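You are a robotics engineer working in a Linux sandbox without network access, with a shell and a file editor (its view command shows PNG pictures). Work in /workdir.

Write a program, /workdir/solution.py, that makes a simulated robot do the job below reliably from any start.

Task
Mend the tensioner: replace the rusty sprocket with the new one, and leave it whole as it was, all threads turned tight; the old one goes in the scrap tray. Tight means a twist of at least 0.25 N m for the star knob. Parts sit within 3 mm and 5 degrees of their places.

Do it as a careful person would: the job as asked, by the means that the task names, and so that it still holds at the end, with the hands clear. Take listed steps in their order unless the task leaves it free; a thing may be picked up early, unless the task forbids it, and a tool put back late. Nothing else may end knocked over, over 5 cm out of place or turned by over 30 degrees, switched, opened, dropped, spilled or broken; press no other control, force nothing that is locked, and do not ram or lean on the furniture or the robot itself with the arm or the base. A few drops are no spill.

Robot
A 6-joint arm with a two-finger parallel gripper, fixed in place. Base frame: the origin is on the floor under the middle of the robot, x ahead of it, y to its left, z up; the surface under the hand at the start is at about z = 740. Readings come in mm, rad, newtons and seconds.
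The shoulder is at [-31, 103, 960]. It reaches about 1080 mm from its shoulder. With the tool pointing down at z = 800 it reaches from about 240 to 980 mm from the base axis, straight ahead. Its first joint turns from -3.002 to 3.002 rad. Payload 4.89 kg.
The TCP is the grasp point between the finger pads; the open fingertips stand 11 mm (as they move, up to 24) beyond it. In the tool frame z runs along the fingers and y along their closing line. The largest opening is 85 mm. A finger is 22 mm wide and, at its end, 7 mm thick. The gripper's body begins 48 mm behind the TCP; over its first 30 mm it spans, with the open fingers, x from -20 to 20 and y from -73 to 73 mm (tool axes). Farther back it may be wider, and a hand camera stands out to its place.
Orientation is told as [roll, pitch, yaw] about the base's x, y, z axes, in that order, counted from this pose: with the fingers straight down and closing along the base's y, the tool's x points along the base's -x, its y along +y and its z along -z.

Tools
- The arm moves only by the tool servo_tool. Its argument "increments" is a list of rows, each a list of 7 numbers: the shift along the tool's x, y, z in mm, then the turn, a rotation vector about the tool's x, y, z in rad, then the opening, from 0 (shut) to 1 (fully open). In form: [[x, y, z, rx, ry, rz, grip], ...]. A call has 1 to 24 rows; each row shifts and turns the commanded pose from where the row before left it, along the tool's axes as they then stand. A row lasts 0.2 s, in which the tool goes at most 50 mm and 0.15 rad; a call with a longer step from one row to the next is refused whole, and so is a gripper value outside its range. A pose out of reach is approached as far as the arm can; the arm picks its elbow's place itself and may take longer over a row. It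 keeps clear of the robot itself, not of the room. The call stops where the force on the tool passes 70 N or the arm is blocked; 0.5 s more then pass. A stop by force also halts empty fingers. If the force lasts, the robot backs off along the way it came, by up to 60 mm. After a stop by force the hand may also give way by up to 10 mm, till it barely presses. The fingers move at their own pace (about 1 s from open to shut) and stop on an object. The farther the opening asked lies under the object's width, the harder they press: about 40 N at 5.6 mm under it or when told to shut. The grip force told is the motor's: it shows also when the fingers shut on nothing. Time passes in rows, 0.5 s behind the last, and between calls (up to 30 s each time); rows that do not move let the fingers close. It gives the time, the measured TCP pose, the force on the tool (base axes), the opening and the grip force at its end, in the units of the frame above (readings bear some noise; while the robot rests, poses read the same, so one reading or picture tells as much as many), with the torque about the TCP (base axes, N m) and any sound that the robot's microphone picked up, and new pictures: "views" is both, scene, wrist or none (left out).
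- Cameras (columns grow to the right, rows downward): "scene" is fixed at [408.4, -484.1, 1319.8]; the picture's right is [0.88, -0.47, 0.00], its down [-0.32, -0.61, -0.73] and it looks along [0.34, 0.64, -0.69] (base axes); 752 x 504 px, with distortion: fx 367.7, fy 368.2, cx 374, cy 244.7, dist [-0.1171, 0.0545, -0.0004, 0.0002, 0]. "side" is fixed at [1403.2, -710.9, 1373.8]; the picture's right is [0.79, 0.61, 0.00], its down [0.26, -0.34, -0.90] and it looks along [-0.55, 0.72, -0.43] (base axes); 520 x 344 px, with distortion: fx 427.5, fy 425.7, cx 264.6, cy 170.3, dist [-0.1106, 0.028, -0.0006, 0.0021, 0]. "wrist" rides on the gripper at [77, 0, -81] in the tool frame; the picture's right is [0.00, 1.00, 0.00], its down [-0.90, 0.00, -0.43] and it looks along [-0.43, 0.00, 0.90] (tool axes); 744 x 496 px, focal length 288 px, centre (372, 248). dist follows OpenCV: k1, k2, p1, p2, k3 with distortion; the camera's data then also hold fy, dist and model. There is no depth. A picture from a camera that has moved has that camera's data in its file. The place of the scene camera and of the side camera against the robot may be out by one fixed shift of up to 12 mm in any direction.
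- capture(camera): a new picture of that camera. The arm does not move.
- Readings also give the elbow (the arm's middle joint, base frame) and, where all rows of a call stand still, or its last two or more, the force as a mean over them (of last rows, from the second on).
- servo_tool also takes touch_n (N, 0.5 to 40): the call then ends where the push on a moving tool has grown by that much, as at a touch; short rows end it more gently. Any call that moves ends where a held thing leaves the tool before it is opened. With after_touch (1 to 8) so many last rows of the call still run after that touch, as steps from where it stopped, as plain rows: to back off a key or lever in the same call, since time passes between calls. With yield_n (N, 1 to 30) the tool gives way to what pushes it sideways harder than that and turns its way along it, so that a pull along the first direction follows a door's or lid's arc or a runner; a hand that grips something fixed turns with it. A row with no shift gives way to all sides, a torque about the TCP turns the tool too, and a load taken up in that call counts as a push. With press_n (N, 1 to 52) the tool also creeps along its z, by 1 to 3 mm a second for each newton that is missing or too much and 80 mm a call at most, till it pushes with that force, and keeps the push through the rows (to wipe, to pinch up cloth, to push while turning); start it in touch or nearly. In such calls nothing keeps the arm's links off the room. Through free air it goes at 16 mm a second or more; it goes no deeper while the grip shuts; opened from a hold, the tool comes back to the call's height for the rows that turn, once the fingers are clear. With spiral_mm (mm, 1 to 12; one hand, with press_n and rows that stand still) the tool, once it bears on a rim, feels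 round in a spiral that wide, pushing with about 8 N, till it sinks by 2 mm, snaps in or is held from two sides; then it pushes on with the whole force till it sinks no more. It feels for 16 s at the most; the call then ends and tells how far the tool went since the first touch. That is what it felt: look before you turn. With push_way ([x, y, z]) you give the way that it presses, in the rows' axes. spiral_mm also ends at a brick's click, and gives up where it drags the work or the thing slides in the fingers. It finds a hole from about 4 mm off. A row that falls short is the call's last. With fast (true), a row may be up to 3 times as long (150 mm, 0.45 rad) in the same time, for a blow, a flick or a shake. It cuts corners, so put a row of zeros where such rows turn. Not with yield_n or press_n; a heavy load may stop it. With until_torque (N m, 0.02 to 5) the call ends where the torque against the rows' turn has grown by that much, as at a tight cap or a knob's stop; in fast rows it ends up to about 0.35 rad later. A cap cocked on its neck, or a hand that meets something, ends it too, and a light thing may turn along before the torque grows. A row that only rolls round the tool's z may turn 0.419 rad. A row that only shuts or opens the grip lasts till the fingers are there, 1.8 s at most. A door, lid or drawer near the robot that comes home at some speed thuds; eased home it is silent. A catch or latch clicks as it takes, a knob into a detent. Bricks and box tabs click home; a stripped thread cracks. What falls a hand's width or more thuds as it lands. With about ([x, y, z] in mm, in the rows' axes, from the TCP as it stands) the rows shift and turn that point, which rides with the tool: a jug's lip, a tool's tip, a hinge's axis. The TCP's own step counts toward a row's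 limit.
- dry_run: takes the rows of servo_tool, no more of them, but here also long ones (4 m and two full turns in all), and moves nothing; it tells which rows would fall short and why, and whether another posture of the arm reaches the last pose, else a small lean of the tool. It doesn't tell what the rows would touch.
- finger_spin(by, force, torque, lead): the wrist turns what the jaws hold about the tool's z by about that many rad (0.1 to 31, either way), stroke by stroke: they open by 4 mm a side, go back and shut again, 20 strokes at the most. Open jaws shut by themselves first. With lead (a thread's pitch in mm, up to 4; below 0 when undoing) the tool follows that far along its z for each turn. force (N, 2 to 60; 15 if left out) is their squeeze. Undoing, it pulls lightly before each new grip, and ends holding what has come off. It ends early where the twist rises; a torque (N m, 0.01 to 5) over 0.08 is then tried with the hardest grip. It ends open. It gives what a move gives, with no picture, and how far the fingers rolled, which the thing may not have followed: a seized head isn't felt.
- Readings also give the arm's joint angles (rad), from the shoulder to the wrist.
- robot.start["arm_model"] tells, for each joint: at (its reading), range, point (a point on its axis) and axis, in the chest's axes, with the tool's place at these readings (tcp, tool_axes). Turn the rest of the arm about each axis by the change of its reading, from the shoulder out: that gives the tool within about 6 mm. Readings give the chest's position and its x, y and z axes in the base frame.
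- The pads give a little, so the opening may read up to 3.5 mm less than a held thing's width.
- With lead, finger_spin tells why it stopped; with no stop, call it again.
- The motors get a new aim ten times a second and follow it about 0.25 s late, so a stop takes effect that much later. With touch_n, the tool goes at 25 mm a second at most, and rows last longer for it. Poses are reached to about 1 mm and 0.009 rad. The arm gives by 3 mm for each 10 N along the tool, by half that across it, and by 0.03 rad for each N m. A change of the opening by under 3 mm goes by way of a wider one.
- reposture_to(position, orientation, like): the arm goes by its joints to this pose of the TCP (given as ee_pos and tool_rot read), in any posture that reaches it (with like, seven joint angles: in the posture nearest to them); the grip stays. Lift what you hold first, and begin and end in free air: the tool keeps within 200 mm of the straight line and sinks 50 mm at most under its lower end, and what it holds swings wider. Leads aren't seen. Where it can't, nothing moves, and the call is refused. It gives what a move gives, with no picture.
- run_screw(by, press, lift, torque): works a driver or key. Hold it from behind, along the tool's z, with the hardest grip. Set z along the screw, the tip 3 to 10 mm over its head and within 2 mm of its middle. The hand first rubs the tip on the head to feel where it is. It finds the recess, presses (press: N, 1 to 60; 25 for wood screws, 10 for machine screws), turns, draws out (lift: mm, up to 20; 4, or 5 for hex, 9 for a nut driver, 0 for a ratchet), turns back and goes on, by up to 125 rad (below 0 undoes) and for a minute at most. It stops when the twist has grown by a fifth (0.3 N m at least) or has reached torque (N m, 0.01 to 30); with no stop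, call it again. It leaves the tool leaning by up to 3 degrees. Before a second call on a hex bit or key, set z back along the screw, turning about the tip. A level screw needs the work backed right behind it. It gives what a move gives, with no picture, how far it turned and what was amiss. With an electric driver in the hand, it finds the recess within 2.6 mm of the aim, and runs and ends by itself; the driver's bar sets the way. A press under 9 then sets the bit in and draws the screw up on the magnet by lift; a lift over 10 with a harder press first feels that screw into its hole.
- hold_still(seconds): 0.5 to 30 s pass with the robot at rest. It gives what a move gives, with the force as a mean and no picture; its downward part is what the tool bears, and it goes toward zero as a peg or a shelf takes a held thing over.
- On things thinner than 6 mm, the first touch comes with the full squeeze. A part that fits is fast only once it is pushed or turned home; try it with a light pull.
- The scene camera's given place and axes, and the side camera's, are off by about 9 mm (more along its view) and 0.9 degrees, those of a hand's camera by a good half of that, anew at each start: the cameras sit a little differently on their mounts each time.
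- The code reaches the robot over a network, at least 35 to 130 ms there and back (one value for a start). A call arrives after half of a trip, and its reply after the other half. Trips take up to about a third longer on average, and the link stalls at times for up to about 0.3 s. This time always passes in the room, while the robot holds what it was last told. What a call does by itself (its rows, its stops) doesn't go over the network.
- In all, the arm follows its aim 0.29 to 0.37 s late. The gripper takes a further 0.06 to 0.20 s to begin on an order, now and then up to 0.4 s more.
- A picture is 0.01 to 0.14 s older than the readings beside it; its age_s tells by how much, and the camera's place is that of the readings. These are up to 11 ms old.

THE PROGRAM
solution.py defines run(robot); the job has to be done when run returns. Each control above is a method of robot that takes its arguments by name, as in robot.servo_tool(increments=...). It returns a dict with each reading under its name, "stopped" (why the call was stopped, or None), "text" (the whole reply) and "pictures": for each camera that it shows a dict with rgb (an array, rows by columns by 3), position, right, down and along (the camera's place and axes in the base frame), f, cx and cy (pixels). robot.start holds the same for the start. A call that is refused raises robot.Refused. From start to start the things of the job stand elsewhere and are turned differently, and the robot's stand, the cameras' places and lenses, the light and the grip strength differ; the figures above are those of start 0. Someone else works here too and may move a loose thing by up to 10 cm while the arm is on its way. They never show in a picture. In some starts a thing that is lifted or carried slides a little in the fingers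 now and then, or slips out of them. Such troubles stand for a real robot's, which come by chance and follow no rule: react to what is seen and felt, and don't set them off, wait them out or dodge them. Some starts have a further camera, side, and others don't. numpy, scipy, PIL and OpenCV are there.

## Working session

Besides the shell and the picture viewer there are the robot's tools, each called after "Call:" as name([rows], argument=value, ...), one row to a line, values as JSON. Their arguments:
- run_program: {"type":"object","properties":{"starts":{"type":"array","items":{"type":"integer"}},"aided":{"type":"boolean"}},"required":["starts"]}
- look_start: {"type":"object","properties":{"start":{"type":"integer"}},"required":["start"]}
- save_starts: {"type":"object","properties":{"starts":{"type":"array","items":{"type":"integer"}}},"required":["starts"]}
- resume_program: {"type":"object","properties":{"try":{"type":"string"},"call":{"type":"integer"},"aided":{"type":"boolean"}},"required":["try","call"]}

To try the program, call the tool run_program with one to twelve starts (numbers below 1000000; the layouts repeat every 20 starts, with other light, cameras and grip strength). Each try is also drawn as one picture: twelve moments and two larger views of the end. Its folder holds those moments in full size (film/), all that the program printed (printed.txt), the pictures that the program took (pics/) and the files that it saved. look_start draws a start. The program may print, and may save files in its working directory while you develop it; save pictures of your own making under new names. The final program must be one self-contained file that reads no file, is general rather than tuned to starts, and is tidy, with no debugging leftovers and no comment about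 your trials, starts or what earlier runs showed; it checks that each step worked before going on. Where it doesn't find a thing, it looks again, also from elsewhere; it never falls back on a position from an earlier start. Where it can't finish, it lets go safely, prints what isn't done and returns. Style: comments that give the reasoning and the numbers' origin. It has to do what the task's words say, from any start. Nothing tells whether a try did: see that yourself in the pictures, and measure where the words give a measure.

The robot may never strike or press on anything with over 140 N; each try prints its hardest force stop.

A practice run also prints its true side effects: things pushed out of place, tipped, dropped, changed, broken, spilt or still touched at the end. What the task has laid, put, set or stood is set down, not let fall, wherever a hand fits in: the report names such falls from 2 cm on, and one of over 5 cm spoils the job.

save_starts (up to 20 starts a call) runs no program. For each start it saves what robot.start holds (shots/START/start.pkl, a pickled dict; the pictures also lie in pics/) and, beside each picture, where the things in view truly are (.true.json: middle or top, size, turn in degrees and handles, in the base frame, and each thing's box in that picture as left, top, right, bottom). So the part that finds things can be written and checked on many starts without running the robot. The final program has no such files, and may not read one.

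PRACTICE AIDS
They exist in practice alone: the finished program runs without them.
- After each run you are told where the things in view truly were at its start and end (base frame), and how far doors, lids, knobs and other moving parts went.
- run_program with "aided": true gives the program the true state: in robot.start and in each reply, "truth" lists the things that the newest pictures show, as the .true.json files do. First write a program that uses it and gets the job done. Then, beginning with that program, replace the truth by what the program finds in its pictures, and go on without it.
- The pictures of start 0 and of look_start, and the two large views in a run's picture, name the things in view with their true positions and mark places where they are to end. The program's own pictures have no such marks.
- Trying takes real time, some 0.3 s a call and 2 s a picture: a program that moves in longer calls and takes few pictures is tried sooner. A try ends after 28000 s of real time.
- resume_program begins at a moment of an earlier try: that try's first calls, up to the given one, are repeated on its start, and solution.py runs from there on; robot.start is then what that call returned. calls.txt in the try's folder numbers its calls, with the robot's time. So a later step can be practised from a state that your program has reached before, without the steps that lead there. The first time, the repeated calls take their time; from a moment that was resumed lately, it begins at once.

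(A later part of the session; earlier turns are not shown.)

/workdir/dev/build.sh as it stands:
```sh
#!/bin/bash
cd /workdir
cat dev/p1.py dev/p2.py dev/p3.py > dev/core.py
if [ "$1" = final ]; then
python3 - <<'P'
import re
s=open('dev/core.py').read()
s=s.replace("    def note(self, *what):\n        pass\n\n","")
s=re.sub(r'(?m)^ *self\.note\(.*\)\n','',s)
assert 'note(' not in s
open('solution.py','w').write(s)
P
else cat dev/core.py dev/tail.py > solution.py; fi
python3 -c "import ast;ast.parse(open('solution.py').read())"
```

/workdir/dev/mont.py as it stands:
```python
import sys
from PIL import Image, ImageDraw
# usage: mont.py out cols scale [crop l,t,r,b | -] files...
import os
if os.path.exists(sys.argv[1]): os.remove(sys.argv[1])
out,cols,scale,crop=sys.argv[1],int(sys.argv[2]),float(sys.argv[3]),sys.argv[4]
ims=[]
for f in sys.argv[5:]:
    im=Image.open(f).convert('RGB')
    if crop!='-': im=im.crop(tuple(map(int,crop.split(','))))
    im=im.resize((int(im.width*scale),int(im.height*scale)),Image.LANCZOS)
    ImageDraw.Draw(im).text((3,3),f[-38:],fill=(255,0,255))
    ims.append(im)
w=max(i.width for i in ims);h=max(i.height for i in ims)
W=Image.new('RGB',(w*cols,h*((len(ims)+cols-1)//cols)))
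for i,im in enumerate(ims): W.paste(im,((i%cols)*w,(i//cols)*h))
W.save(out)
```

Call:
run_program(starts=[50106,61207,72308,83409,94510,105611,216712,327813,438914,549015,650116,761217])

```text
start 50106: the program ran to its end; ended at 890 s after 310 calls; force stops 0; side effects: none; picture: runs/030_start50106/film.png
truly, at the start (base frame, mm): new sprocket middle [612.0, -282.0, 750.0], turned -31.0 degrees; chain guard middle [520.0, -275.0, 793.0], turned -90.0 degrees; star knob middle [520.0, -300.0, 814.0], turned -90.0 degrees; rusty sprocket middle [520.0, -300.0, 776.0], turned -90.0 degrees; scrap top [550.0, -560.0, 744.0], turned -90.0 degrees; scrap tray middle [550.0, -560.0, 755.0], turned -90.0 degrees
truly, at the end (base frame, mm): new sprocket middle [520.0, -300.0, 776.0], turned -30.0 degrees; chain guard middle [520.0, -275.0, 793.0], turned -90.0 degrees; star knob middle [520.0, -300.0, 814.0], turned 130.0 degrees; rusty sprocket middle [551.0, -562.0, 754.0], turned -90.0 degrees; scrap top [550.0, -560.0, 744.0], turned -90.0 degrees; scrap tray middle [550.0, -560.0, 755.0], turned -90.0 degrees; leaflet middle [784.0, -365.0, 873.0], turned -89.0 degrees
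The new sprocket is on, the knob took 0.49 N m, and the rusty sprocket is in the tray.

start 61207: the program ran to its end; ended at 895 s after 342 calls; force stops 0; side effects: none; picture: runs/030_start61207/film.png
truly, at the start (base frame, mm): new sprocket middle [577.0, 29.0, 750.0], turned -110.0 degrees; chain guard middle [527.0, 209.0, 793.0], turned -45.0 degrees; star knob middle [544.0, 191.0, 814.0], turned -45.0 degrees; rusty sprocket middle [545.0, 191.0, 776.0], turned -45.0 degrees; scrap top [750.0, 28.0, 744.0], turned -45.0 degrees
truly, at the end (base frame, mm): new sprocket middle [544.0, 191.0, 776.0], turned -110.0 degrees; chain guard middle [527.0, 209.0, 793.0], turned -45.0 degrees; star knob middle [544.0, 191.0, 814.0], turned 166.0 degrees; rusty sprocket middle [749.0, 29.0, 754.0], turned -45.0 degrees; scrap top [750.0, 28.0, 744.0], turned -45.0 degrees; scrap tray middle [750.0, 28.0, 755.0], turned -45.0 degrees; leaflet middle [652.0, 385.0, 873.0], turned -47.0 degrees
Trouble: the spacer collar has left the fingers.
The new sprocket is on, the knob took 0.58 N m, and the rusty sprocket is in the tray.

start 72308: the program ran to its end; ended at 920 s after 338 calls; force stops 0; side effects: none; picture: runs/030_start72308/film.png
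truly, at the start (base frame, mm): new sprocket middle [842.0, 36.0, 750.0], turned -94.0 degrees; chain guard middle [704.0, 103.0, 793.0], turned -45.0 degrees; star knob middle [721.0, 85.0, 814.0], turned -45.0 degrees; rusty sprocket middle [722.0, 85.0, 776.0], turned -45.0 degrees; scrap top [926.0, -78.0, 744.0], turned -45.0 degrees
truly, at the end (base frame, mm): new sprocket middle [721.0, 85.0, 776.0], turned -94.0 degrees; chain guard middle [704.0, 103.0, 793.0], turned -45.0 degrees; star knob middle [721.0, 85.0, 814.0], turned -71.0 degrees; rusty sprocket middle [925.0, -77.0, 754.0], turned -45.0 degrees; scrap top [926.0, -78.0, 744.0], turned -45.0 degrees; scrap tray middle [926.0, -78.0, 755.0], turned -45.0 degrees
The new sprocket is on, the knob took 0.54 N m, and the rusty sprocket is in the tray.

start 83409: the program ran to its end; ended at 802 s after 288 calls; force stops 0; side effects: none; picture: runs/030_start83409/film.png
truly, at the start (base frame, mm): new sprocket middle [537.0, -398.0, 750.0], turned -41.0 degrees; chain guard middle [620.0, -275.0, 793.0], turned -90.0 degrees; star knob middle [620.0, -300.0, 814.0], turned -90.0 degrees; rusty sprocket middle [620.0, -300.0, 776.0], turned -90.0 degrees; scrap top [650.0, -560.0, 744.0], turned -90.0 degrees; scrap tray middle [650.0, -560.0, 755.0], turned -90.0 degrees
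truly, at the end (base frame, mm): new sprocket middle [620.0, -300.0, 776.0], turned -42.0 degrees; chain guard middle [620.0, -275.0, 793.0], turned -90.0 degrees; star knob middle [620.0, -300.0, 814.0], turned -58.0 degrees; rusty sprocket middle [650.0, -560.0, 754.0], turned -90.0 degrees; scrap top [650.0, -560.0, 744.0], turned -90.0 degrees; scrap tray middle [650.0, -560.0, 755.0], turned -90.0 degrees; leaflet middle [872.0, -369.0, 873.0], turned -99.0 degrees
The new sprocket is on, the knob took 0.42 N m, and the rusty sprocket is in the tray.

start 94510: the program ran to its end; ended at 929 s after 325 calls; force stops 0; side effects: none; picture: runs/030_start94510/film.png
truly, at the start (base frame, mm): new sprocket middle [799.0, 199.0, 750.0], turned -115.0 degrees; chain guard middle [633.0, 173.0, 793.0], turned -45.0 degrees; star knob middle [651.0, 156.0, 814.0], turned -45.0 degrees; rusty sprocket middle [651.0, 155.0, 776.0], turned -45.0 degrees; scrap top [755.0, 33.0, 744.0], turned 90.0 degrees; scrap tray middle [755.0, 33.0, 755.0], turned 90.0 degrees
truly, at the end (base frame, mm): new sprocket middle [650.0, 155.0, 776.0], turned -115.0 degrees; chain guard middle [633.0, 174.0, 793.0], turned -45.0 degrees; star knob middle [651.0, 156.0, 814.0], turned 46.0 degrees; rusty sprocket middle [755.0, 33.0, 754.0], turned -45.0 degrees; scrap top [755.0, 33.0, 744.0], turned 90.0 degrees; scrap tray middle [755.0, 33.0, 755.0], turned 90.0 degrees; leaflet middle [834.0, 426.0, 873.0], turned -44.0 degrees
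The new sprocket is on, the knob took 0.52 N m, and the rusty sprocket is in the tray.

start 105611: the program ran to its end; ended at 905 s after 329 calls; force stops 0; side effects: none; picture: runs/030_start105611/film.png
truly, at the start (base frame, mm): new sprocket middle [889.0, 183.0, 750.0], turned -48.0 degrees; chain guard middle [704.0, 103.0, 793.0], turned -45.0 degrees; star knob middle [721.0, 85.0, 814.0], turned -45.0 degrees; rusty sprocket middle [722.0, 85.0, 776.0], turned -45.0 degrees; scrap top [892.0, -29.0, 744.0], turned 90.0 degrees
truly, at the end (base frame, mm): new sprocket middle [721.0, 85.0, 776.0], turned -47.0 degrees; chain guard middle [703.0, 102.0, 793.0], turned -45.0 degrees; star knob middle [721.0, 85.0, 814.0], turned 46.0 degrees; rusty sprocket middle [893.0, -28.0, 754.0], turned -44.0 degrees; scrap top [892.0, -29.0, 744.0], turned 90.0 degrees; scrap tray middle [892.0, -29.0, 755.0], turned 90.0 degrees; leaflet middle [1024.0, 296.0, 873.0], turned -45.0 degrees
Trouble: the rusty sprocket has left the fingers.
The new sprocket is on, the knob took 0.50 N m, and the rusty sprocket is in the tray.

start 216712: the program ran to its end; ended at 821 s after 302 calls; force stops 0; side effects: none; picture: runs/030_start216712/film.png
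truly, at the start (base frame, mm): new sprocket middle [732.0, 116.0, 750.0], turned -15.0 degrees; chain guard middle [597.0, 138.0, 793.0], turned -45.0 degrees; star knob middle [615.0, 120.0, 814.0], turned -45.0 degrees; rusty sprocket middle [615.0, 120.0, 776.0], turned -45.0 degrees; scrap top [820.0, -42.0, 744.0], turned -45.0 degrees; scrap tray middle [820.0, -42.0, 755.0], turned -45.0 degrees
truly, at the end (base frame, mm): new sprocket middle [616.0, 120.0, 776.0], turned -15.0 degrees; chain guard middle [598.0, 138.0, 793.0], turned -45.0 degrees; star knob middle [615.0, 120.0, 814.0], turned -14.0 degrees; rusty sprocket middle [821.0, -42.0, 754.0], turned -45.0 degrees; scrap top [820.0, -42.0, 744.0], turned -45.0 degrees; scrap tray middle [820.0, -42.0, 755.0], turned -45.0 degrees; leaflet middle [772.0, 359.0, 873.0], turned -45.0 degrees
The new sprocket is on, the knob took 0.45 N m, and the rusty sprocket is in the tray.

start 327813: the program ran to its end; ended at 1070 s after 384 calls; force stops 0; side effects: none; picture: runs/030_start327813/film.png
truly, at the start (base frame, mm): new sprocket middle [722.0, -350.0, 750.0], turned -42.0 degrees; chain guard middle [570.0, -275.0, 793.0], turned -90.0 degrees; star knob middle [570.0, -300.0, 814.0], turned -90.0 degrees; rusty sprocket middle [570.0, -300.0, 776.0], turned -90.0 degrees; scrap top [582.0, -504.0, 744.0], turned -12.0 degrees
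truly, at the end (base frame, mm): new sprocket middle [571.0, -300.0, 776.0], turned -42.0 degrees; chain guard middle [570.0, -275.0, 793.0], turned -90.0 degrees; star knob middle [570.0, -300.0, 814.0], turned 122.0 degrees; rusty sprocket middle [581.0, -503.0, 754.0], turned -90.0 degrees; scrap top [582.0, -504.0, 744.0], turned -12.0 degrees; scrap tray middle [582.0, -504.0, 755.0], turned -12.0 degrees; leaflet middle [906.0, -262.0, 873.0], turned -90.0 degrees
Trouble: the star knob has left the fingers.
Trouble: the star knob is not in sight.
The new sprocket is on, the knob took 0.42 N m, and the rusty sprocket is in the tray.

start 438914: the program ran to its end; ended at 932 s after 311 calls; force stops 0; side effects: none; picture: runs/030_start438914/film.png
truly, at the start (base frame, mm): new sprocket middle [606.0, 25.0, 750.0], turned -166.0 degrees; chain guard middle [633.0, 173.0, 793.0], turned -45.0 degrees; star knob middle [651.0, 156.0, 814.0], turned -45.0 degrees; rusty sprocket middle [651.0, 155.0, 776.0], turned -45.0 degrees; scrap top [856.0, -7.0, 744.0], turned -45.0 degrees; scrap tray middle [856.0, -7.0, 755.0], turned -45.0 degrees; leaflet middle [719.0, 395.0, 873.0], turned -51.0 degrees
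truly, at the end (base frame, mm): new sprocket middle [650.0, 156.0, 776.0], turned -166.0 degrees; chain guard middle [633.0, 173.0, 793.0], turned -45.0 degrees; star knob middle [651.0, 156.0, 814.0], turned 50.0 degrees; rusty sprocket middle [856.0, -7.0, 754.0], turned -45.0 degrees; scrap top [856.0, -7.0, 744.0], turned -45.0 degrees; scrap tray middle [856.0, -7.0, 755.0], turned -45.0 degrees; leaflet middle [719.0, 395.0, 873.0], turned -51.0 degrees
The new sprocket is on, the knob took 0.46 N m, and the rusty sprocket is in the tray.

start 549015: the program ran to its end; ended at 940 s after 312 calls; force stops 0; side effects: none; picture: runs/030_start549015/film.png
truly, at the start (base frame, mm): new sprocket middle [561.0, -42.0, 750.0], turned -176.0 degrees; chain guard middle [668.0, 138.0, 793.0], turned -45.0 degrees; star knob middle [686.0, 120.0, 814.0], turned -45.0 degrees; rusty sprocket middle [686.0, 120.0, 776.0], turned -45.0 degrees; scrap top [786.0, -2.0, 744.0], turned 10.0 degrees; scrap tray middle [786.0, -2.0, 755.0], turned 10.0 degrees
truly, at the end (base frame, mm): new sprocket middle [686.0, 120.0, 776.0], turned -176.0 degrees; chain guard middle [668.0, 138.0, 793.0], turned -45.0 degrees; star knob middle [686.0, 120.0, 814.0], turned 49.0 degrees; rusty sprocket middle [786.0, 0.0, 754.0], turned -45.0 degrees; scrap top [786.0, -2.0, 744.0], turned 10.0 degrees; scrap tray middle [786.0, -2.0, 755.0], turned 10.0 degrees; leaflet middle [868.0, 325.0, 873.0], turned -40.0 degrees
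The new sprocket is on, the knob took 0.48 N m, and the rusty sprocket is in the tray.

start 650116: the program ran to its end; ended at 1326 s after 502 calls; force stops 0; side effects: none; picture: runs/030_start650116/film.png
truly, at the start (base frame, mm): new sprocket middle [689.0, 7.0, 750.0], turned -59.0 degrees; chain guard middle [597.0, 138.0, 793.0], turned -45.0 degrees; star knob middle [615.0, 120.0, 814.0], turned -45.0 degrees; rusty sprocket middle [615.0, 120.0, 776.0], turned -45.0 degrees; scrap top [820.0, -42.0, 744.0], turned -45.0 degrees
truly, at the end (base frame, mm): new sprocket middle [615.0, 120.0, 776.0], turned -59.0 degrees; chain guard middle [597.0, 138.0, 793.0], turned -45.0 degrees; star knob middle [615.0, 120.0, 814.0], turned -132.0 degrees; rusty sprocket middle [819.0, -44.0, 754.0], turned -45.0 degrees; scrap top [820.0, -42.0, 744.0], turned -45.0 degrees; scrap tray middle [820.0, -42.0, 755.0], turned -45.0 degrees; leaflet middle [824.0, 308.0, 873.0], turned -36.0 degrees
Trouble: the star knob has left the fingers.
Trouble: the star knob has left the fingers.
Trouble: the star knob is not in sight.
Trouble: the star knob cannot be gripped where it is seen.
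The new sprocket is on, the knob took 0.44 N m, and the rusty sprocket is in the tray.

start 761217: the program ran to its end; ended at 1010 s after 407 calls; force stops 0; side effects: none; picture: runs/030_start761217/film.png
truly, at the start (base frame, mm): new sprocket middle [510.0, -373.0, 750.0], turned -113.0 degrees; chain guard middle [670.0, -325.0, 793.0], turned -90.0 degrees; star knob middle [670.0, -350.0, 814.0], turned -90.0 degrees; rusty sprocket middle [670.0, -350.0, 776.0], turned -90.0 degrees; scrap top [595.0, -540.0, 744.0], turned -130.0 degrees
truly, at the end (base frame, mm): new sprocket middle [670.0, -350.0, 776.0], turned 160.0 degrees; chain guard middle [670.0, -325.0, 793.0], turned -90.0 degrees; star knob middle [670.0, -350.0, 814.0], turned -60.0 degrees; rusty sprocket middle [594.0, -540.0, 754.0], turned -89.0 degrees; scrap top [595.0, -540.0, 744.0], turned -130.0 degrees; scrap tray middle [595.0, -540.0, 755.0], turned -130.0 degrees; leaflet middle [981.0, -405.0, 873.0], turned -89.0 degrees
Trouble: the new sprocket has left the fingers.
Trouble: the new sprocket cannot be gripped where it is seen.
Trouble: the chain guard has left the fingers.
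The new sprocket is on, the knob took 0.65 N m, and the rusty sprocket is in the tray.
```

```bash
cd /workdir && grep -n -E "Trouble|NOTE (fallen new sprocket 3|grip|seated|probe)|left the|PIC" runs/030_start761217/log.txt | sed -n '38,80p' | cut -c1-220
```

```text
238:NOTE probe new sprocket False -4.6747375515019485
241:#170 PIC mount>insert>get>pick_up>find>overlook
247:#172 PIC mount>insert>get>pick_up>find>stays_put
251:#175 PIC mount>insert>get>pick_up
258:#178 PIC mount>insert>get>pick_up>find>overlook
265:#181 PIC mount>insert>get>pick_up
272:#184 PIC mount>insert>get>pick_up>find>overlook
279:#187 PIC mount>insert>get>pick_up
286:#190 PIC mount>insert>get>pick_up>find>overlook
293:#193 PIC mount>insert>get>pick_up
300:#196 PIC mount>insert>get>pick_up>find>overlook
306:#198 PIC mount>insert>get>rescue>_fs2>free_spots>overlook
309:#200 PIC mount>insert>get>rescue>find_fallen>overlook
318:#202 PIC mount>insert>get>rescue>find_fallen>overlook
320:#204 PIC mount>insert>get>rescue>find_fallen>overlook
322:#206 PIC mount>insert>get>rescue>find_fallen>overlook
323:NOTE fallen new sprocket 3 1.0 [ 11.34 -68.7   15.26] 11
324:NOTE fallen new sprocket 3 1.0 [ 11.35 -68.69  15.27] 11
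325:NOTE fallen new sprocket 3 1.0 [ 11.35 -68.71  15.27] 11
326:NOTE fallen new sprocket 3 0.99 [ 11.36 -68.69  15.26] 11
327:NOTE fallen new sprocket 3 0.99 [ 11.36 -68.68  15.26] 11
328:NOTE fallen new sprocket 3 0.99 [ 11.36 -68.69  15.26] 11
329:NOTE grip Grip(point=array([ 602.53, -361.31,  748.16]), yaw=np.float64(6.25724869721459), width=58, lean=0.0, lean_after=0.0) 11.978755661651553
343:Trouble: the new sprocket cannot be gripped where it is seen.
345:#221 PIC mount>insert>get>pick_up>find>overlook
352:#224 PIC mount>insert>get>pick_up
355:#227 PIC mount>insert>get>pick_up>find>overlook
361:#229 PIC mount>insert>get>pick_up>find>stays_put
365:#232 PIC mount>insert>get>pick_up
385:NOTE seated new sprocket [0.22 0.31 0.1 ]
392:NOTE probe new sprocket True 0.3252624484980515
395:#256 PIC mount>insert>get>pick_up>find>overlook
402:#259 PIC mount>insert>get>pick_up
414:NOTE seated spacer collar [-0.22 -0.07 -0.  ]
422:NOTE probe spacer collar True 0.02253504805389639
425:#279 PIC mount>insert>get>pick_up>find>overlook
430:#282 PIC mount>insert>get>pick_up
437:#287 685.5 mount>insert>bring_over>carry [480.7, -240.6, 827.4] [0.0, 0.003, -1.573] F [0.7, 0.0, 0.1] Mz 0.01 w 0.1 30.3 stopped in row 13: the held thing left the tool 
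439:Trouble: the chain guard has left the fingers.
442:#291 PIC mount>insert>get>pick_up>find>overlook
446:#293 PIC mount>insert>get>pick_up>find>stays_put
450:#296 PIC mount>insert>get>pick_up
461:#305 PIC mount>insert>see_grasp
```

```bash
cd /workdir && D=runs/030_start761217; grep -n -B3 "left the tool" $D/log.txt | head -5 | cut -c1-200; python3 dev/mont.py v/m.png 3 1.4 222,90,522,330 $D/v175.png $D/v202.png $D/v204.png $D/v224.png $D/v232.png $D/v256.png
```

```text
226-#157 437.7 mount>insert>get>pick_up>surround>lower [510.3, -371.3, 772.8] [0.0, -0.005, -0.001] F [-0.8, 0.3, 0.5] Mz 0.02 w 49.9 0.0  
227-#158 439.6 mount>insert>get>pick_up>grip>fingers [511.0, -371.4, 772.9] [-0.002, -0.005, -0.001] F [-0.9, 0.5, 0.5] Mz 0.03 w 33.5 41.6  
228-#159 444.1 mount>insert>bring_over>carry [509.1, -371.1, 864.5] [0.0, -0.005, -0.001] F [0.6, -0.2, -1.1] Mz 0.02 w 33.5 41.3  
229:#160 446.9 mount>insert>bring_over>carry [670.8, -348.0, 866.1] [0.0, -0.005, -0.001] F [0.6, -0.6, 0.4] Mz 0.01 w 0.0 25.2 stopped in row 8: the held thing left the tool 
--
```

View /workdir/v/m.png

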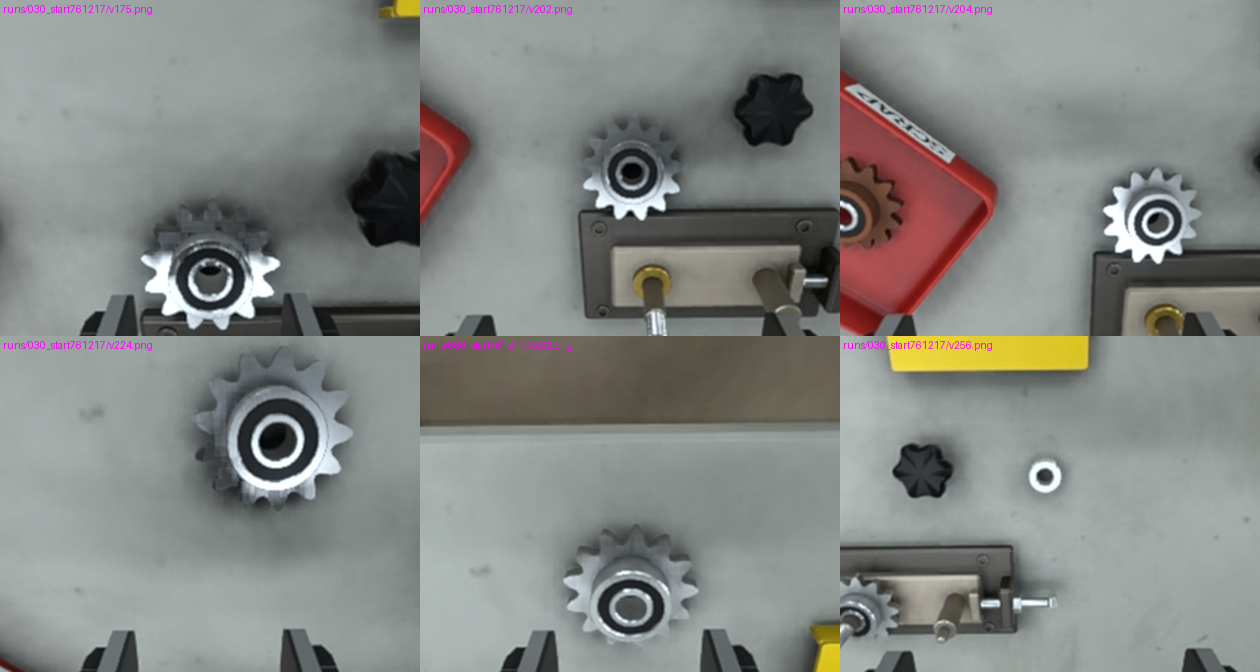

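```bash
cd /workdir && dev/build.sh final && cp solution.py dev/final_c.py && md5sum solution.py && awk 'length>118{print FNR": "length}' solution.py; wc -l solution.py; grep -n -i -E "trial|note\(|log\(|debug|truth|open\(|pickle" solution.py; sed -n '/def find_tensioner/,/finding loose things/p' solution.py; tail -26 solution.py
```

```text
c9ef06a54c0ed26f98329286289c4e60  solution.py
1310 solution.py
497:        misfit = np.abs(np.log(np.maximum(size, 1) / (2 * np.array(part.half) + 5))).sum()
    def find_tensioner(self):
        """Looks with the hand's camera at whatever any camera shows that may be the guard."""
        arm, level, height = self.arm, self.bench + GUARD.seat, self.bench + 290
        views = [View(picture, camera_pose(picture)) for name, picture in self.robot.start["pictures"].items()
                 if name != "wrist"] + [arm.look()]
        hints = [at[:2, 3] for view in views for at in box_guesses(GUARD, view, level)[:3]]
        hints = [xy for xy in hints if NEAR < np.hypot(*xy) < FAR]
        # Hints on which several cameras agree come first; the card shows yellow guards too.
        hints = sorted(hints, key=lambda xy: np.hypot(*xy) - 1000 * sum(distance(xy, o) < 70 for o in hints))
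        for hint in hints + [650 * heading(t) for t in (0, -0.6, -1.2, 0.6, 1.2)]:
            # Till the tensioner is sure, the hand stays high and near the robot, and only leans to look.
            for angle in np.linspace(bearing(arm.aim), bearing(hint), 5)[1:-1]:
                if abs(bearing(hint) - angle) > 0.3:
                    arm.move(520 * heading(angle), height, angle, 0.0)
            spot = 520 * heading(bearing(hint))
            lean = np.arctan2(np.hypot(*hint) - 440, 330) - 0.35  # the camera itself leans by 0.45 rad
            if arm.move(spot, height, bearing(hint), -max(lean, 0), FULL_OPENING):
                continue
            view = arm.look()
            for guess in box_guesses(GUARD, view, level)[:3]:
                # The camera's given place is least sure along its view, so the height is fitted too.
                guard, = fit([(GUARD.shape, guess, [10, 10, 15, 0, 0, 0.2])], [view], (14, 9, 5, 3, 2))
                in_reach = abs(guard[2, 3] - level) < 40 and NEAR < np.hypot(*guard[:2, 3]) < FAR
                if (in_reach and support(GUARD.shape, guard, view) > 0.5 and self.stays_put(GUARD, guard)
                        and self.measure(facing_axle(view, guard))):
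                    return
        raise Trouble("the tensioner is nowhere to be seen")

    def measure(self, guard):
        """Fits guard, knob and the hand camera's mount together, to pictures from all round.

        The mount is given to some 5 mm only, less well along the view, and the parts' holes leave
        under 1 mm of play.
        """
        arm = self.arm
        across = np.copysign(np.pi / 2, heading(yaw_of(guard) + np.pi / 2) @ guard[:2, 3])
        middle, views = apply(guard, [10, 0, 0])[:2], []
        # Turn, height, lean and stand-off. Turning shows the mount's offset across the tool, leaning
        # that along it; no edge lies along the pixel rows, where it would snap to them.
        for turned, height, lean, back in ((0.2, 200, 0, 20), (1.75, 135, 0, 0), (0.8, 150, -0.45, 30),
                                           (-0.25, 130, 0, -10), (-0.9, 170, 0.35, -70), (-1.75, 135, 0, 0)):
            yaw = yaw_of(guard) + across + turned
            arm.go(middle - back * heading(yaw), self.bench + height, yaw, lean)
            views.append(arm.look())
        mount_play = [5, 5, 10, 0.012, 0.012, 0.012]
        guard, = fit([(GUARD.shape, guard, [15, 15, 15, 0, 0, 0.1])], views, (24, 16, 10, 6, 3), mount_play)
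        on_guard = guard @ pose([GUARD_HOLES[0], 0, GUARD.height])
        knobs = [refine(KNOB, views[3], nudged(on_guard, [0, 0, 0, 0, 0, t]), 1.0, (3, 2))
                 for t in np.arange(3) * KNOB.period / 3]
        knob = max(knobs, key=lambda f: f[1])[0]
        guard, knob = fit([(GUARD.shape, guard, [3, 3, 3, 0, 0, 0.05]), (KNOB.shape, knob, [3, 3, 3, 0, 0, 0.2])],
                          views, (3, 2, 2), mount_play)
        for part, at in ((GUARD, guard), (KNOB, knob)):
            if np.median([support(part.shape, at, view) for view in views]) < 0.6:
                return False
        arm.mount = views[0].mount
        self.bench = guard[2, 3] - GUARD.seat
        self.frame = upright(knob[:2, 3], self.bench, yaw_of(guard))
        self.ahead = yaw_of(guard) + across
        return True

    # ------------------------------------------------------------ finding loose things
        arm.fingers(min(arm.reading["gripper_width"] + GAP, FULL_OPENING))
        arm.move(z=max(arm.aim[2], self.bench + 200), step=12)


def attempt(step, failures, tries=12):
    """Runs a step till it works. Righting a fallen part may take three tries by itself."""
    for _ in range(tries):
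        try:
            step()
            return True
        except failures as failure:
            print(f"Trouble: {failure}.")
    return False


def run(robot):
    job = Job(robot)
    steps = job.steps()
    failures = (Trouble, robot.Refused, ValueError, cv2.error)  # the last two from a picture that cannot be read
    while steps and attempt(steps[0][1], failures):
        steps.pop(0)
    if steps:
        attempt(job.give_up, failures, tries=2)
        print("Not done: " + "; ".join(name for name, _ in steps) + ".")
    else:
        print(f"The new sprocket is on, the knob took {job.twist:.2f} N m, and the rusty sprocket is in the tray.")
```

Call:
run_program(starts=[1218,2319,3420,4521,5622,6723,7824,8925,9026,10127,11228,12329])

```text
start 1218: the program ran to its end; ended at 848 s after 313 calls; force stops 0; side effects: none; picture: runs/031_start1218/film.png
truly, at the start (base frame, mm): new sprocket middle [616.0, 31.0, 750.0], turned 164.0 degrees; chain guard middle [633.0, 173.0, 793.0], turned -45.0 degrees; star knob middle [651.0, 156.0, 814.0], turned -45.0 degrees; rusty sprocket middle [651.0, 155.0, 776.0], turned -45.0 degrees; scrap top [856.0, -7.0, 744.0], turned -45.0 degrees
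truly, at the end (base frame, mm): new sprocket middle [650.0, 156.0, 776.0], turned 164.0 degrees; chain guard middle [633.0, 173.0, 793.0], turned -45.0 degrees; star knob middle [651.0, 156.0, 814.0], turned 167.0 degrees; rusty sprocket middle [856.0, -7.0, 754.0], turned -45.0 degrees; scrap top [856.0, -7.0, 744.0], turned -45.0 degrees; scrap tray middle [856.0, -7.0, 755.0], turned -45.0 degrees; leaflet middle [787.0, 395.0, 873.0], turned -46.0 degrees
The new sprocket is on, the knob took 0.50 N m, and the rusty sprocket is in the tray.

start 2319: the program ran to its end; ended at 848 s after 314 calls; force stops 0; side effects: none; picture: runs/031_start2319/film.png
truly, at the start (base frame, mm): new sprocket middle [648.0, 157.0, 750.0], turned -109.0 degrees; chain guard middle [562.0, 244.0, 793.0], turned -45.0 degrees; star knob middle [580.0, 226.0, 814.0], turned -45.0 degrees; rusty sprocket middle [580.0, 226.0, 776.0], turned -45.0 degrees; scrap top [785.0, 64.0, 744.0], turned -45.0 degrees; scrap tray middle [785.0, 64.0, 755.0], turned -45.0 degrees
truly, at the end (base frame, mm): new sprocket middle [579.0, 226.0, 776.0], turned -109.0 degrees; chain guard middle [562.0, 244.0, 793.0], turned -45.0 degrees; star knob middle [580.0, 226.0, 814.0], turned -12.0 degrees; rusty sprocket middle [783.0, 62.0, 754.0], turned -45.0 degrees; scrap top [785.0, 64.0, 744.0], turned -45.0 degrees; scrap tray middle [785.0, 64.0, 755.0], turned -45.0 degrees; leaflet middle [821.0, 389.0, 873.0], turned -47.0 degrees
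The new sprocket is on, the knob took 0.54 N m, and the rusty sprocket is in the tray.

start 3420: the program ran to its end; ended at 851 s after 328 calls; force stops 0; side effects: none; picture: runs/031_start3420/film.png
truly, at the start (base frame, mm): new sprocket middle [813.0, 111.0, 750.0], turned 40.0 degrees; chain guard middle [704.0, 173.0, 793.0], turned -45.0 degrees; star knob middle [721.0, 156.0, 814.0], turned -45.0 degrees; rusty sprocket middle [722.0, 155.0, 776.0], turned -45.0 degrees; scrap top [926.0, -7.0, 744.0], turned -45.0 degrees
truly, at the end (base frame, mm): new sprocket middle [722.0, 156.0, 776.0], turned 40.0 degrees; chain guard middle [703.0, 174.0, 793.0], turned -45.0 degrees; star knob middle [721.0, 156.0, 814.0], turned -18.0 degrees; rusty sprocket middle [926.0, -8.0, 754.0], turned -45.0 degrees; scrap top [926.0, -7.0, 744.0], turned -45.0 degrees; scrap tray middle [926.0, -7.0, 755.0], turned -45.0 degrees
Trouble: the chain guard has left the fingers.
The new sprocket is on, the knob took 0.47 N m, and the rusty sprocket is in the tray.

start 4521: the program ran to its end; ended at 883 s after 299 calls; force stops 0; side effects: none; picture: runs/031_start4521/film.png
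truly, at the start (base frame, mm): new sprocket middle [703.0, -89.0, 750.0], turned -21.0 degrees; chain guard middle [597.0, 138.0, 793.0], turned -45.0 degrees; star knob middle [615.0, 120.0, 814.0], turned -45.0 degrees; rusty sprocket middle [615.0, 120.0, 776.0], turned -45.0 degrees; scrap top [783.0, 33.0, 744.0], turned 150.0 degrees; stock box middle [568.0, 789.0, 830.0], turned -42.0 degrees
truly, at the end (base frame, mm): new sprocket middle [616.0, 120.0, 776.0], turned -20.0 degrees; chain guard middle [597.0, 138.0, 793.0], turned -45.0 degrees; star knob middle [615.0, 120.0, 814.0], turned 109.0 degrees; rusty sprocket middle [784.0, 34.0, 754.0], turned -45.0 degrees; scrap top [783.0, 33.0, 744.0], turned 150.0 degrees; scrap tray middle [783.0, 33.0, 755.0], turned 150.0 degrees; leaflet middle [854.0, 318.0, 873.0], turned -34.0 degrees
The new sprocket is on, the knob took 0.42 N m, and the rusty sprocket is in the tray.

start 5622: the program ran to its end; ended at 856 s after 321 calls; force stops 0; side effects: none; picture: runs/031_start5622/film.png
truly, at the start (base frame, mm): new sprocket middle [806.0, 184.0, 750.0], turned -29.0 degrees; chain guard middle [668.0, 209.0, 793.0], turned -45.0 degrees; star knob middle [686.0, 191.0, 814.0], turned -45.0 degrees; rusty sprocket middle [686.0, 191.0, 776.0], turned -45.0 degrees; scrap top [728.0, 38.0, 744.0], turned 29.0 degrees
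truly, at the end (base frame, mm): new sprocket middle [686.0, 191.0, 776.0], turned -33.0 degrees; chain guard middle [668.0, 209.0, 793.0], turned -45.0 degrees; star knob middle [686.0, 191.0, 814.0], turned -13.0 degrees; rusty sprocket middle [729.0, 37.0, 754.0], turned -45.0 degrees; scrap top [728.0, 38.0, 744.0], turned 29.0 degrees; scrap tray middle [728.0, 38.0, 755.0], turned 29.0 degrees; leaflet middle [986.0, 370.0, 873.0], turned -53.0 degrees
Trouble: the new sprocket has left the fingers.
The new sprocket is on, the knob took 0.53 N m, and the rusty sprocket is in the tray.

start 6723: the program ran to its end; ended at 872 s after 309 calls; force stops 0; side effects: none; picture: runs/031_start6723/film.png
truly, at the start (base frame, mm): new sprocket middle [387.0, 562.0, 750.0], turned 120.0 degrees; chain guard middle [275.0, 570.0, 793.0], turned 0.0 degrees; star knob middle [300.0, 570.0, 814.0], turned 0.0 degrees; rusty sprocket middle [301.0, 570.0, 776.0], turned 0.0 degrees; scrap top [509.0, 575.0, 744.0], turned -174.0 degrees; leaflet middle [290.0, 776.0, 873.0], turned 0.0 degrees; scrap tray middle [509.0, 575.0, 755.0], turned -174.0 degrees
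truly, at the end (base frame, mm): new sprocket middle [300.0, 570.0, 776.0], turned 179.0 degrees; chain guard middle [275.0, 570.0, 793.0], turned 0.0 degrees; star knob middle [300.0, 570.0, 814.0], turned -27.0 degrees; rusty sprocket middle [510.0, 577.0, 754.0], turned 0.0 degrees; scrap top [509.0, 575.0, 744.0], turned -174.0 degrees; scrap tray middle [509.0, 575.0, 755.0], turned -174.0 degrees; leaflet middle [290.0, 776.0, 873.0], turned 0.0 degrees
The new sprocket is on, the knob took 0.49 N m, and the rusty sprocket is in the tray.

start 7824: the program ran to its end; ended at 841 s after 306 calls; force stops 0; side effects: none; picture: runs/031_start7824/film.png
truly, at the start (base frame, mm): new sprocket middle [780.0, 135.0, 750.0], turned 89.0 degrees; chain guard middle [633.0, 173.0, 793.0], turned -45.0 degrees; star knob middle [651.0, 156.0, 814.0], turned -45.0 degrees; rusty sprocket middle [651.0, 155.0, 776.0], turned -45.0 degrees; scrap top [856.0, -7.0, 744.0], turned -45.0 degrees; scrap tray middle [856.0, -7.0, 755.0], turned -45.0 degrees
truly, at the end (base frame, mm): new sprocket middle [651.0, 156.0, 776.0], turned 89.0 degrees; chain guard middle [633.0, 173.0, 793.0], turned -45.0 degrees; star knob middle [651.0, 156.0, 814.0], turned 109.0 degrees; rusty sprocket middle [855.0, -7.0, 754.0], turned -45.0 degrees; scrap top [856.0, -7.0, 744.0], turned -45.0 degrees; scrap tray middle [856.0, -7.0, 755.0], turned -45.0 degrees; leaflet middle [811.0, 354.0, 873.0], turned -49.0 degrees
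The new sprocket is on, the knob took 0.45 N m, and the rusty sprocket is in the tray.

start 8925: the program ran to its end; ended at 815 s after 305 calls; force stops 0; side effects: none; picture: runs/031_start8925/film.png
truly, at the start (base frame, mm): new sprocket middle [472.0, -499.0, 750.0], turned 94.0 degrees; chain guard middle [570.0, -425.0, 793.0], turned -90.0 degrees; star knob middle [570.0, -450.0, 814.0], turned -90.0 degrees; rusty sprocket middle [570.0, -450.0, 776.0], turned -90.0 degrees; scrap top [651.0, -623.0, 744.0], turned -7.0 degrees
truly, at the end (base frame, mm): new sprocket middle [570.0, -449.0, 776.0], turned 94.0 degrees; chain guard middle [570.0, -425.0, 793.0], turned -90.0 degrees; star knob middle [570.0, -450.0, 814.0], turned 122.0 degrees; rusty sprocket middle [650.0, -623.0, 754.0], turned -90.0 degrees; scrap top [651.0, -623.0, 744.0], turned -7.0 degrees; scrap tray middle [651.0, -623.0, 755.0], turned -7.0 degrees; leaflet middle [899.0, -386.0, 873.0], turned -83.0 degrees
The new sprocket is on, the knob took 0.54 N m, and the rusty sprocket is in the tray.

start 9026: the program ran to its end; ended at 924 s after 331 calls; force stops 0; side effects: none; picture: runs/031_start9026/film.png
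truly, at the start (base frame, mm): new sprocket middle [612.0, -282.0, 750.0], turned -31.0 degrees; chain guard middle [520.0, -275.0, 793.0], turned -90.0 degrees; star knob middle [520.0, -300.0, 814.0], turned -90.0 degrees; rusty sprocket middle [520.0, -300.0, 776.0], turned -90.0 degrees; scrap top [550.0, -560.0, 744.0], turned -90.0 degrees; leaflet middle [784.0, -365.0, 873.0], turned -89.0 degrees; scrap tray middle [550.0, -560.0, 755.0], turned -90.0 degrees
truly, at the end (base frame, mm): new sprocket middle [520.0, -300.0, 776.0], turned -35.0 degrees; chain guard middle [520.0, -275.0, 793.0], turned -90.0 degrees; star knob middle [520.0, -300.0, 814.0], turned 61.0 degrees; rusty sprocket middle [551.0, -560.0, 754.0], turned -90.0 degrees; scrap top [550.0, -560.0, 744.0], turned -90.0 degrees; scrap tray middle [550.0, -560.0, 755.0], turned -90.0 degrees; leaflet middle [784.0, -365.0, 873.0], turned -89.0 degrees
The new sprocket is on, the knob took 0.65 N m, and the rusty sprocket is in the tray.

start 10127: the program ran to its end; ended at 820 s after 296 calls; force stops 0; side effects: none; picture: runs/031_start10127/film.png
truly, at the start (base frame, mm): new sprocket middle [577.0, 29.0, 750.0], turned -110.0 degrees; chain guard middle [527.0, 209.0, 793.0], turned -45.0 degrees; star knob middle [544.0, 191.0, 814.0], turned -45.0 degrees; rusty sprocket middle [545.0, 191.0, 776.0], turned -45.0 degrees; scrap top [750.0, 28.0, 744.0], turned -45.0 degrees; leaflet middle [652.0, 385.0, 873.0], turned -47.0 degrees
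truly, at the end (base frame, mm): new sprocket middle [544.0, 191.0, 776.0], turned -110.0 degrees; chain guard middle [527.0, 209.0, 793.0], turned -45.0 degrees; star knob middle [544.0, 191.0, 814.0], turned 106.0 degrees; rusty sprocket middle [749.0, 28.0, 754.0], turned -45.0 degrees; scrap top [750.0, 28.0, 744.0], turned -45.0 degrees; scrap tray middle [750.0, 28.0, 755.0], turned -45.0 degrees; leaflet middle [652.0, 385.0, 873.0], turned -47.0 degrees
The new sprocket is on, the knob took 0.49 N m, and the rusty sprocket is in the tray.

start 11228: the program ran to its end; ended at 863 s after 324 calls; force stops 0; side effects: none; picture: runs/031_start11228/film.png
truly, at the start (base frame, mm): new sprocket middle [842.0, 36.0, 750.0], turned -94.0 degrees; chain guard middle [704.0, 103.0, 793.0], turned -45.0 degrees; star knob middle [721.0, 85.0, 814.0], turned -45.0 degrees; rusty sprocket middle [722.0, 85.0, 776.0], turned -45.0 degrees; scrap top [926.0, -78.0, 744.0], turned -45.0 degrees
truly, at the end (base frame, mm): new sprocket middle [721.0, 85.0, 776.0], turned -96.0 degrees; chain guard middle [703.0, 103.0, 793.0], turned -45.0 degrees; star knob middle [721.0, 85.0, 814.0], turned -18.0 degrees; rusty sprocket middle [926.0, -78.0, 754.0], turned -45.0 degrees; scrap top [926.0, -78.0, 744.0], turned -45.0 degrees; scrap tray middle [926.0, -78.0, 755.0], turned -45.0 degrees
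The new sprocket is on, the knob took 0.49 N m, and the rusty sprocket is in the tray.

start 12329: the program ran to its end; ended at 878 s after 351 calls; force stops 0; side effects: none; picture: runs/031_start12329/film.png
truly, at the start (base frame, mm): new sprocket middle [537.0, -398.0, 750.0], turned -41.0 degrees; chain guard middle [620.0, -275.0, 793.0], turned -90.0 degrees; star knob middle [620.0, -300.0, 814.0], turned -90.0 degrees; rusty sprocket middle [620.0, -300.0, 776.0], turned -90.0 degrees; scrap top [650.0, -560.0, 744.0], turned -90.0 degrees
truly, at the end (base frame, mm): new sprocket middle [620.0, -300.0, 776.0], turned -41.0 degrees; chain guard middle [620.0, -275.0, 793.0], turned -90.0 degrees; star knob middle [620.0, -300.0, 814.0], turned -117.0 degrees; rusty sprocket middle [651.0, -560.0, 754.0], turned -90.0 degrees; scrap top [650.0, -560.0, 744.0], turned -90.0 degrees; scrap tray middle [650.0, -560.0, 755.0], turned -90.0 degrees; leaflet middle [872.0, -369.0, 873.0], turned -99.0 degrees
The new sprocket is on, the knob took 0.55 N m, and the rusty sprocket is in the tray.
```

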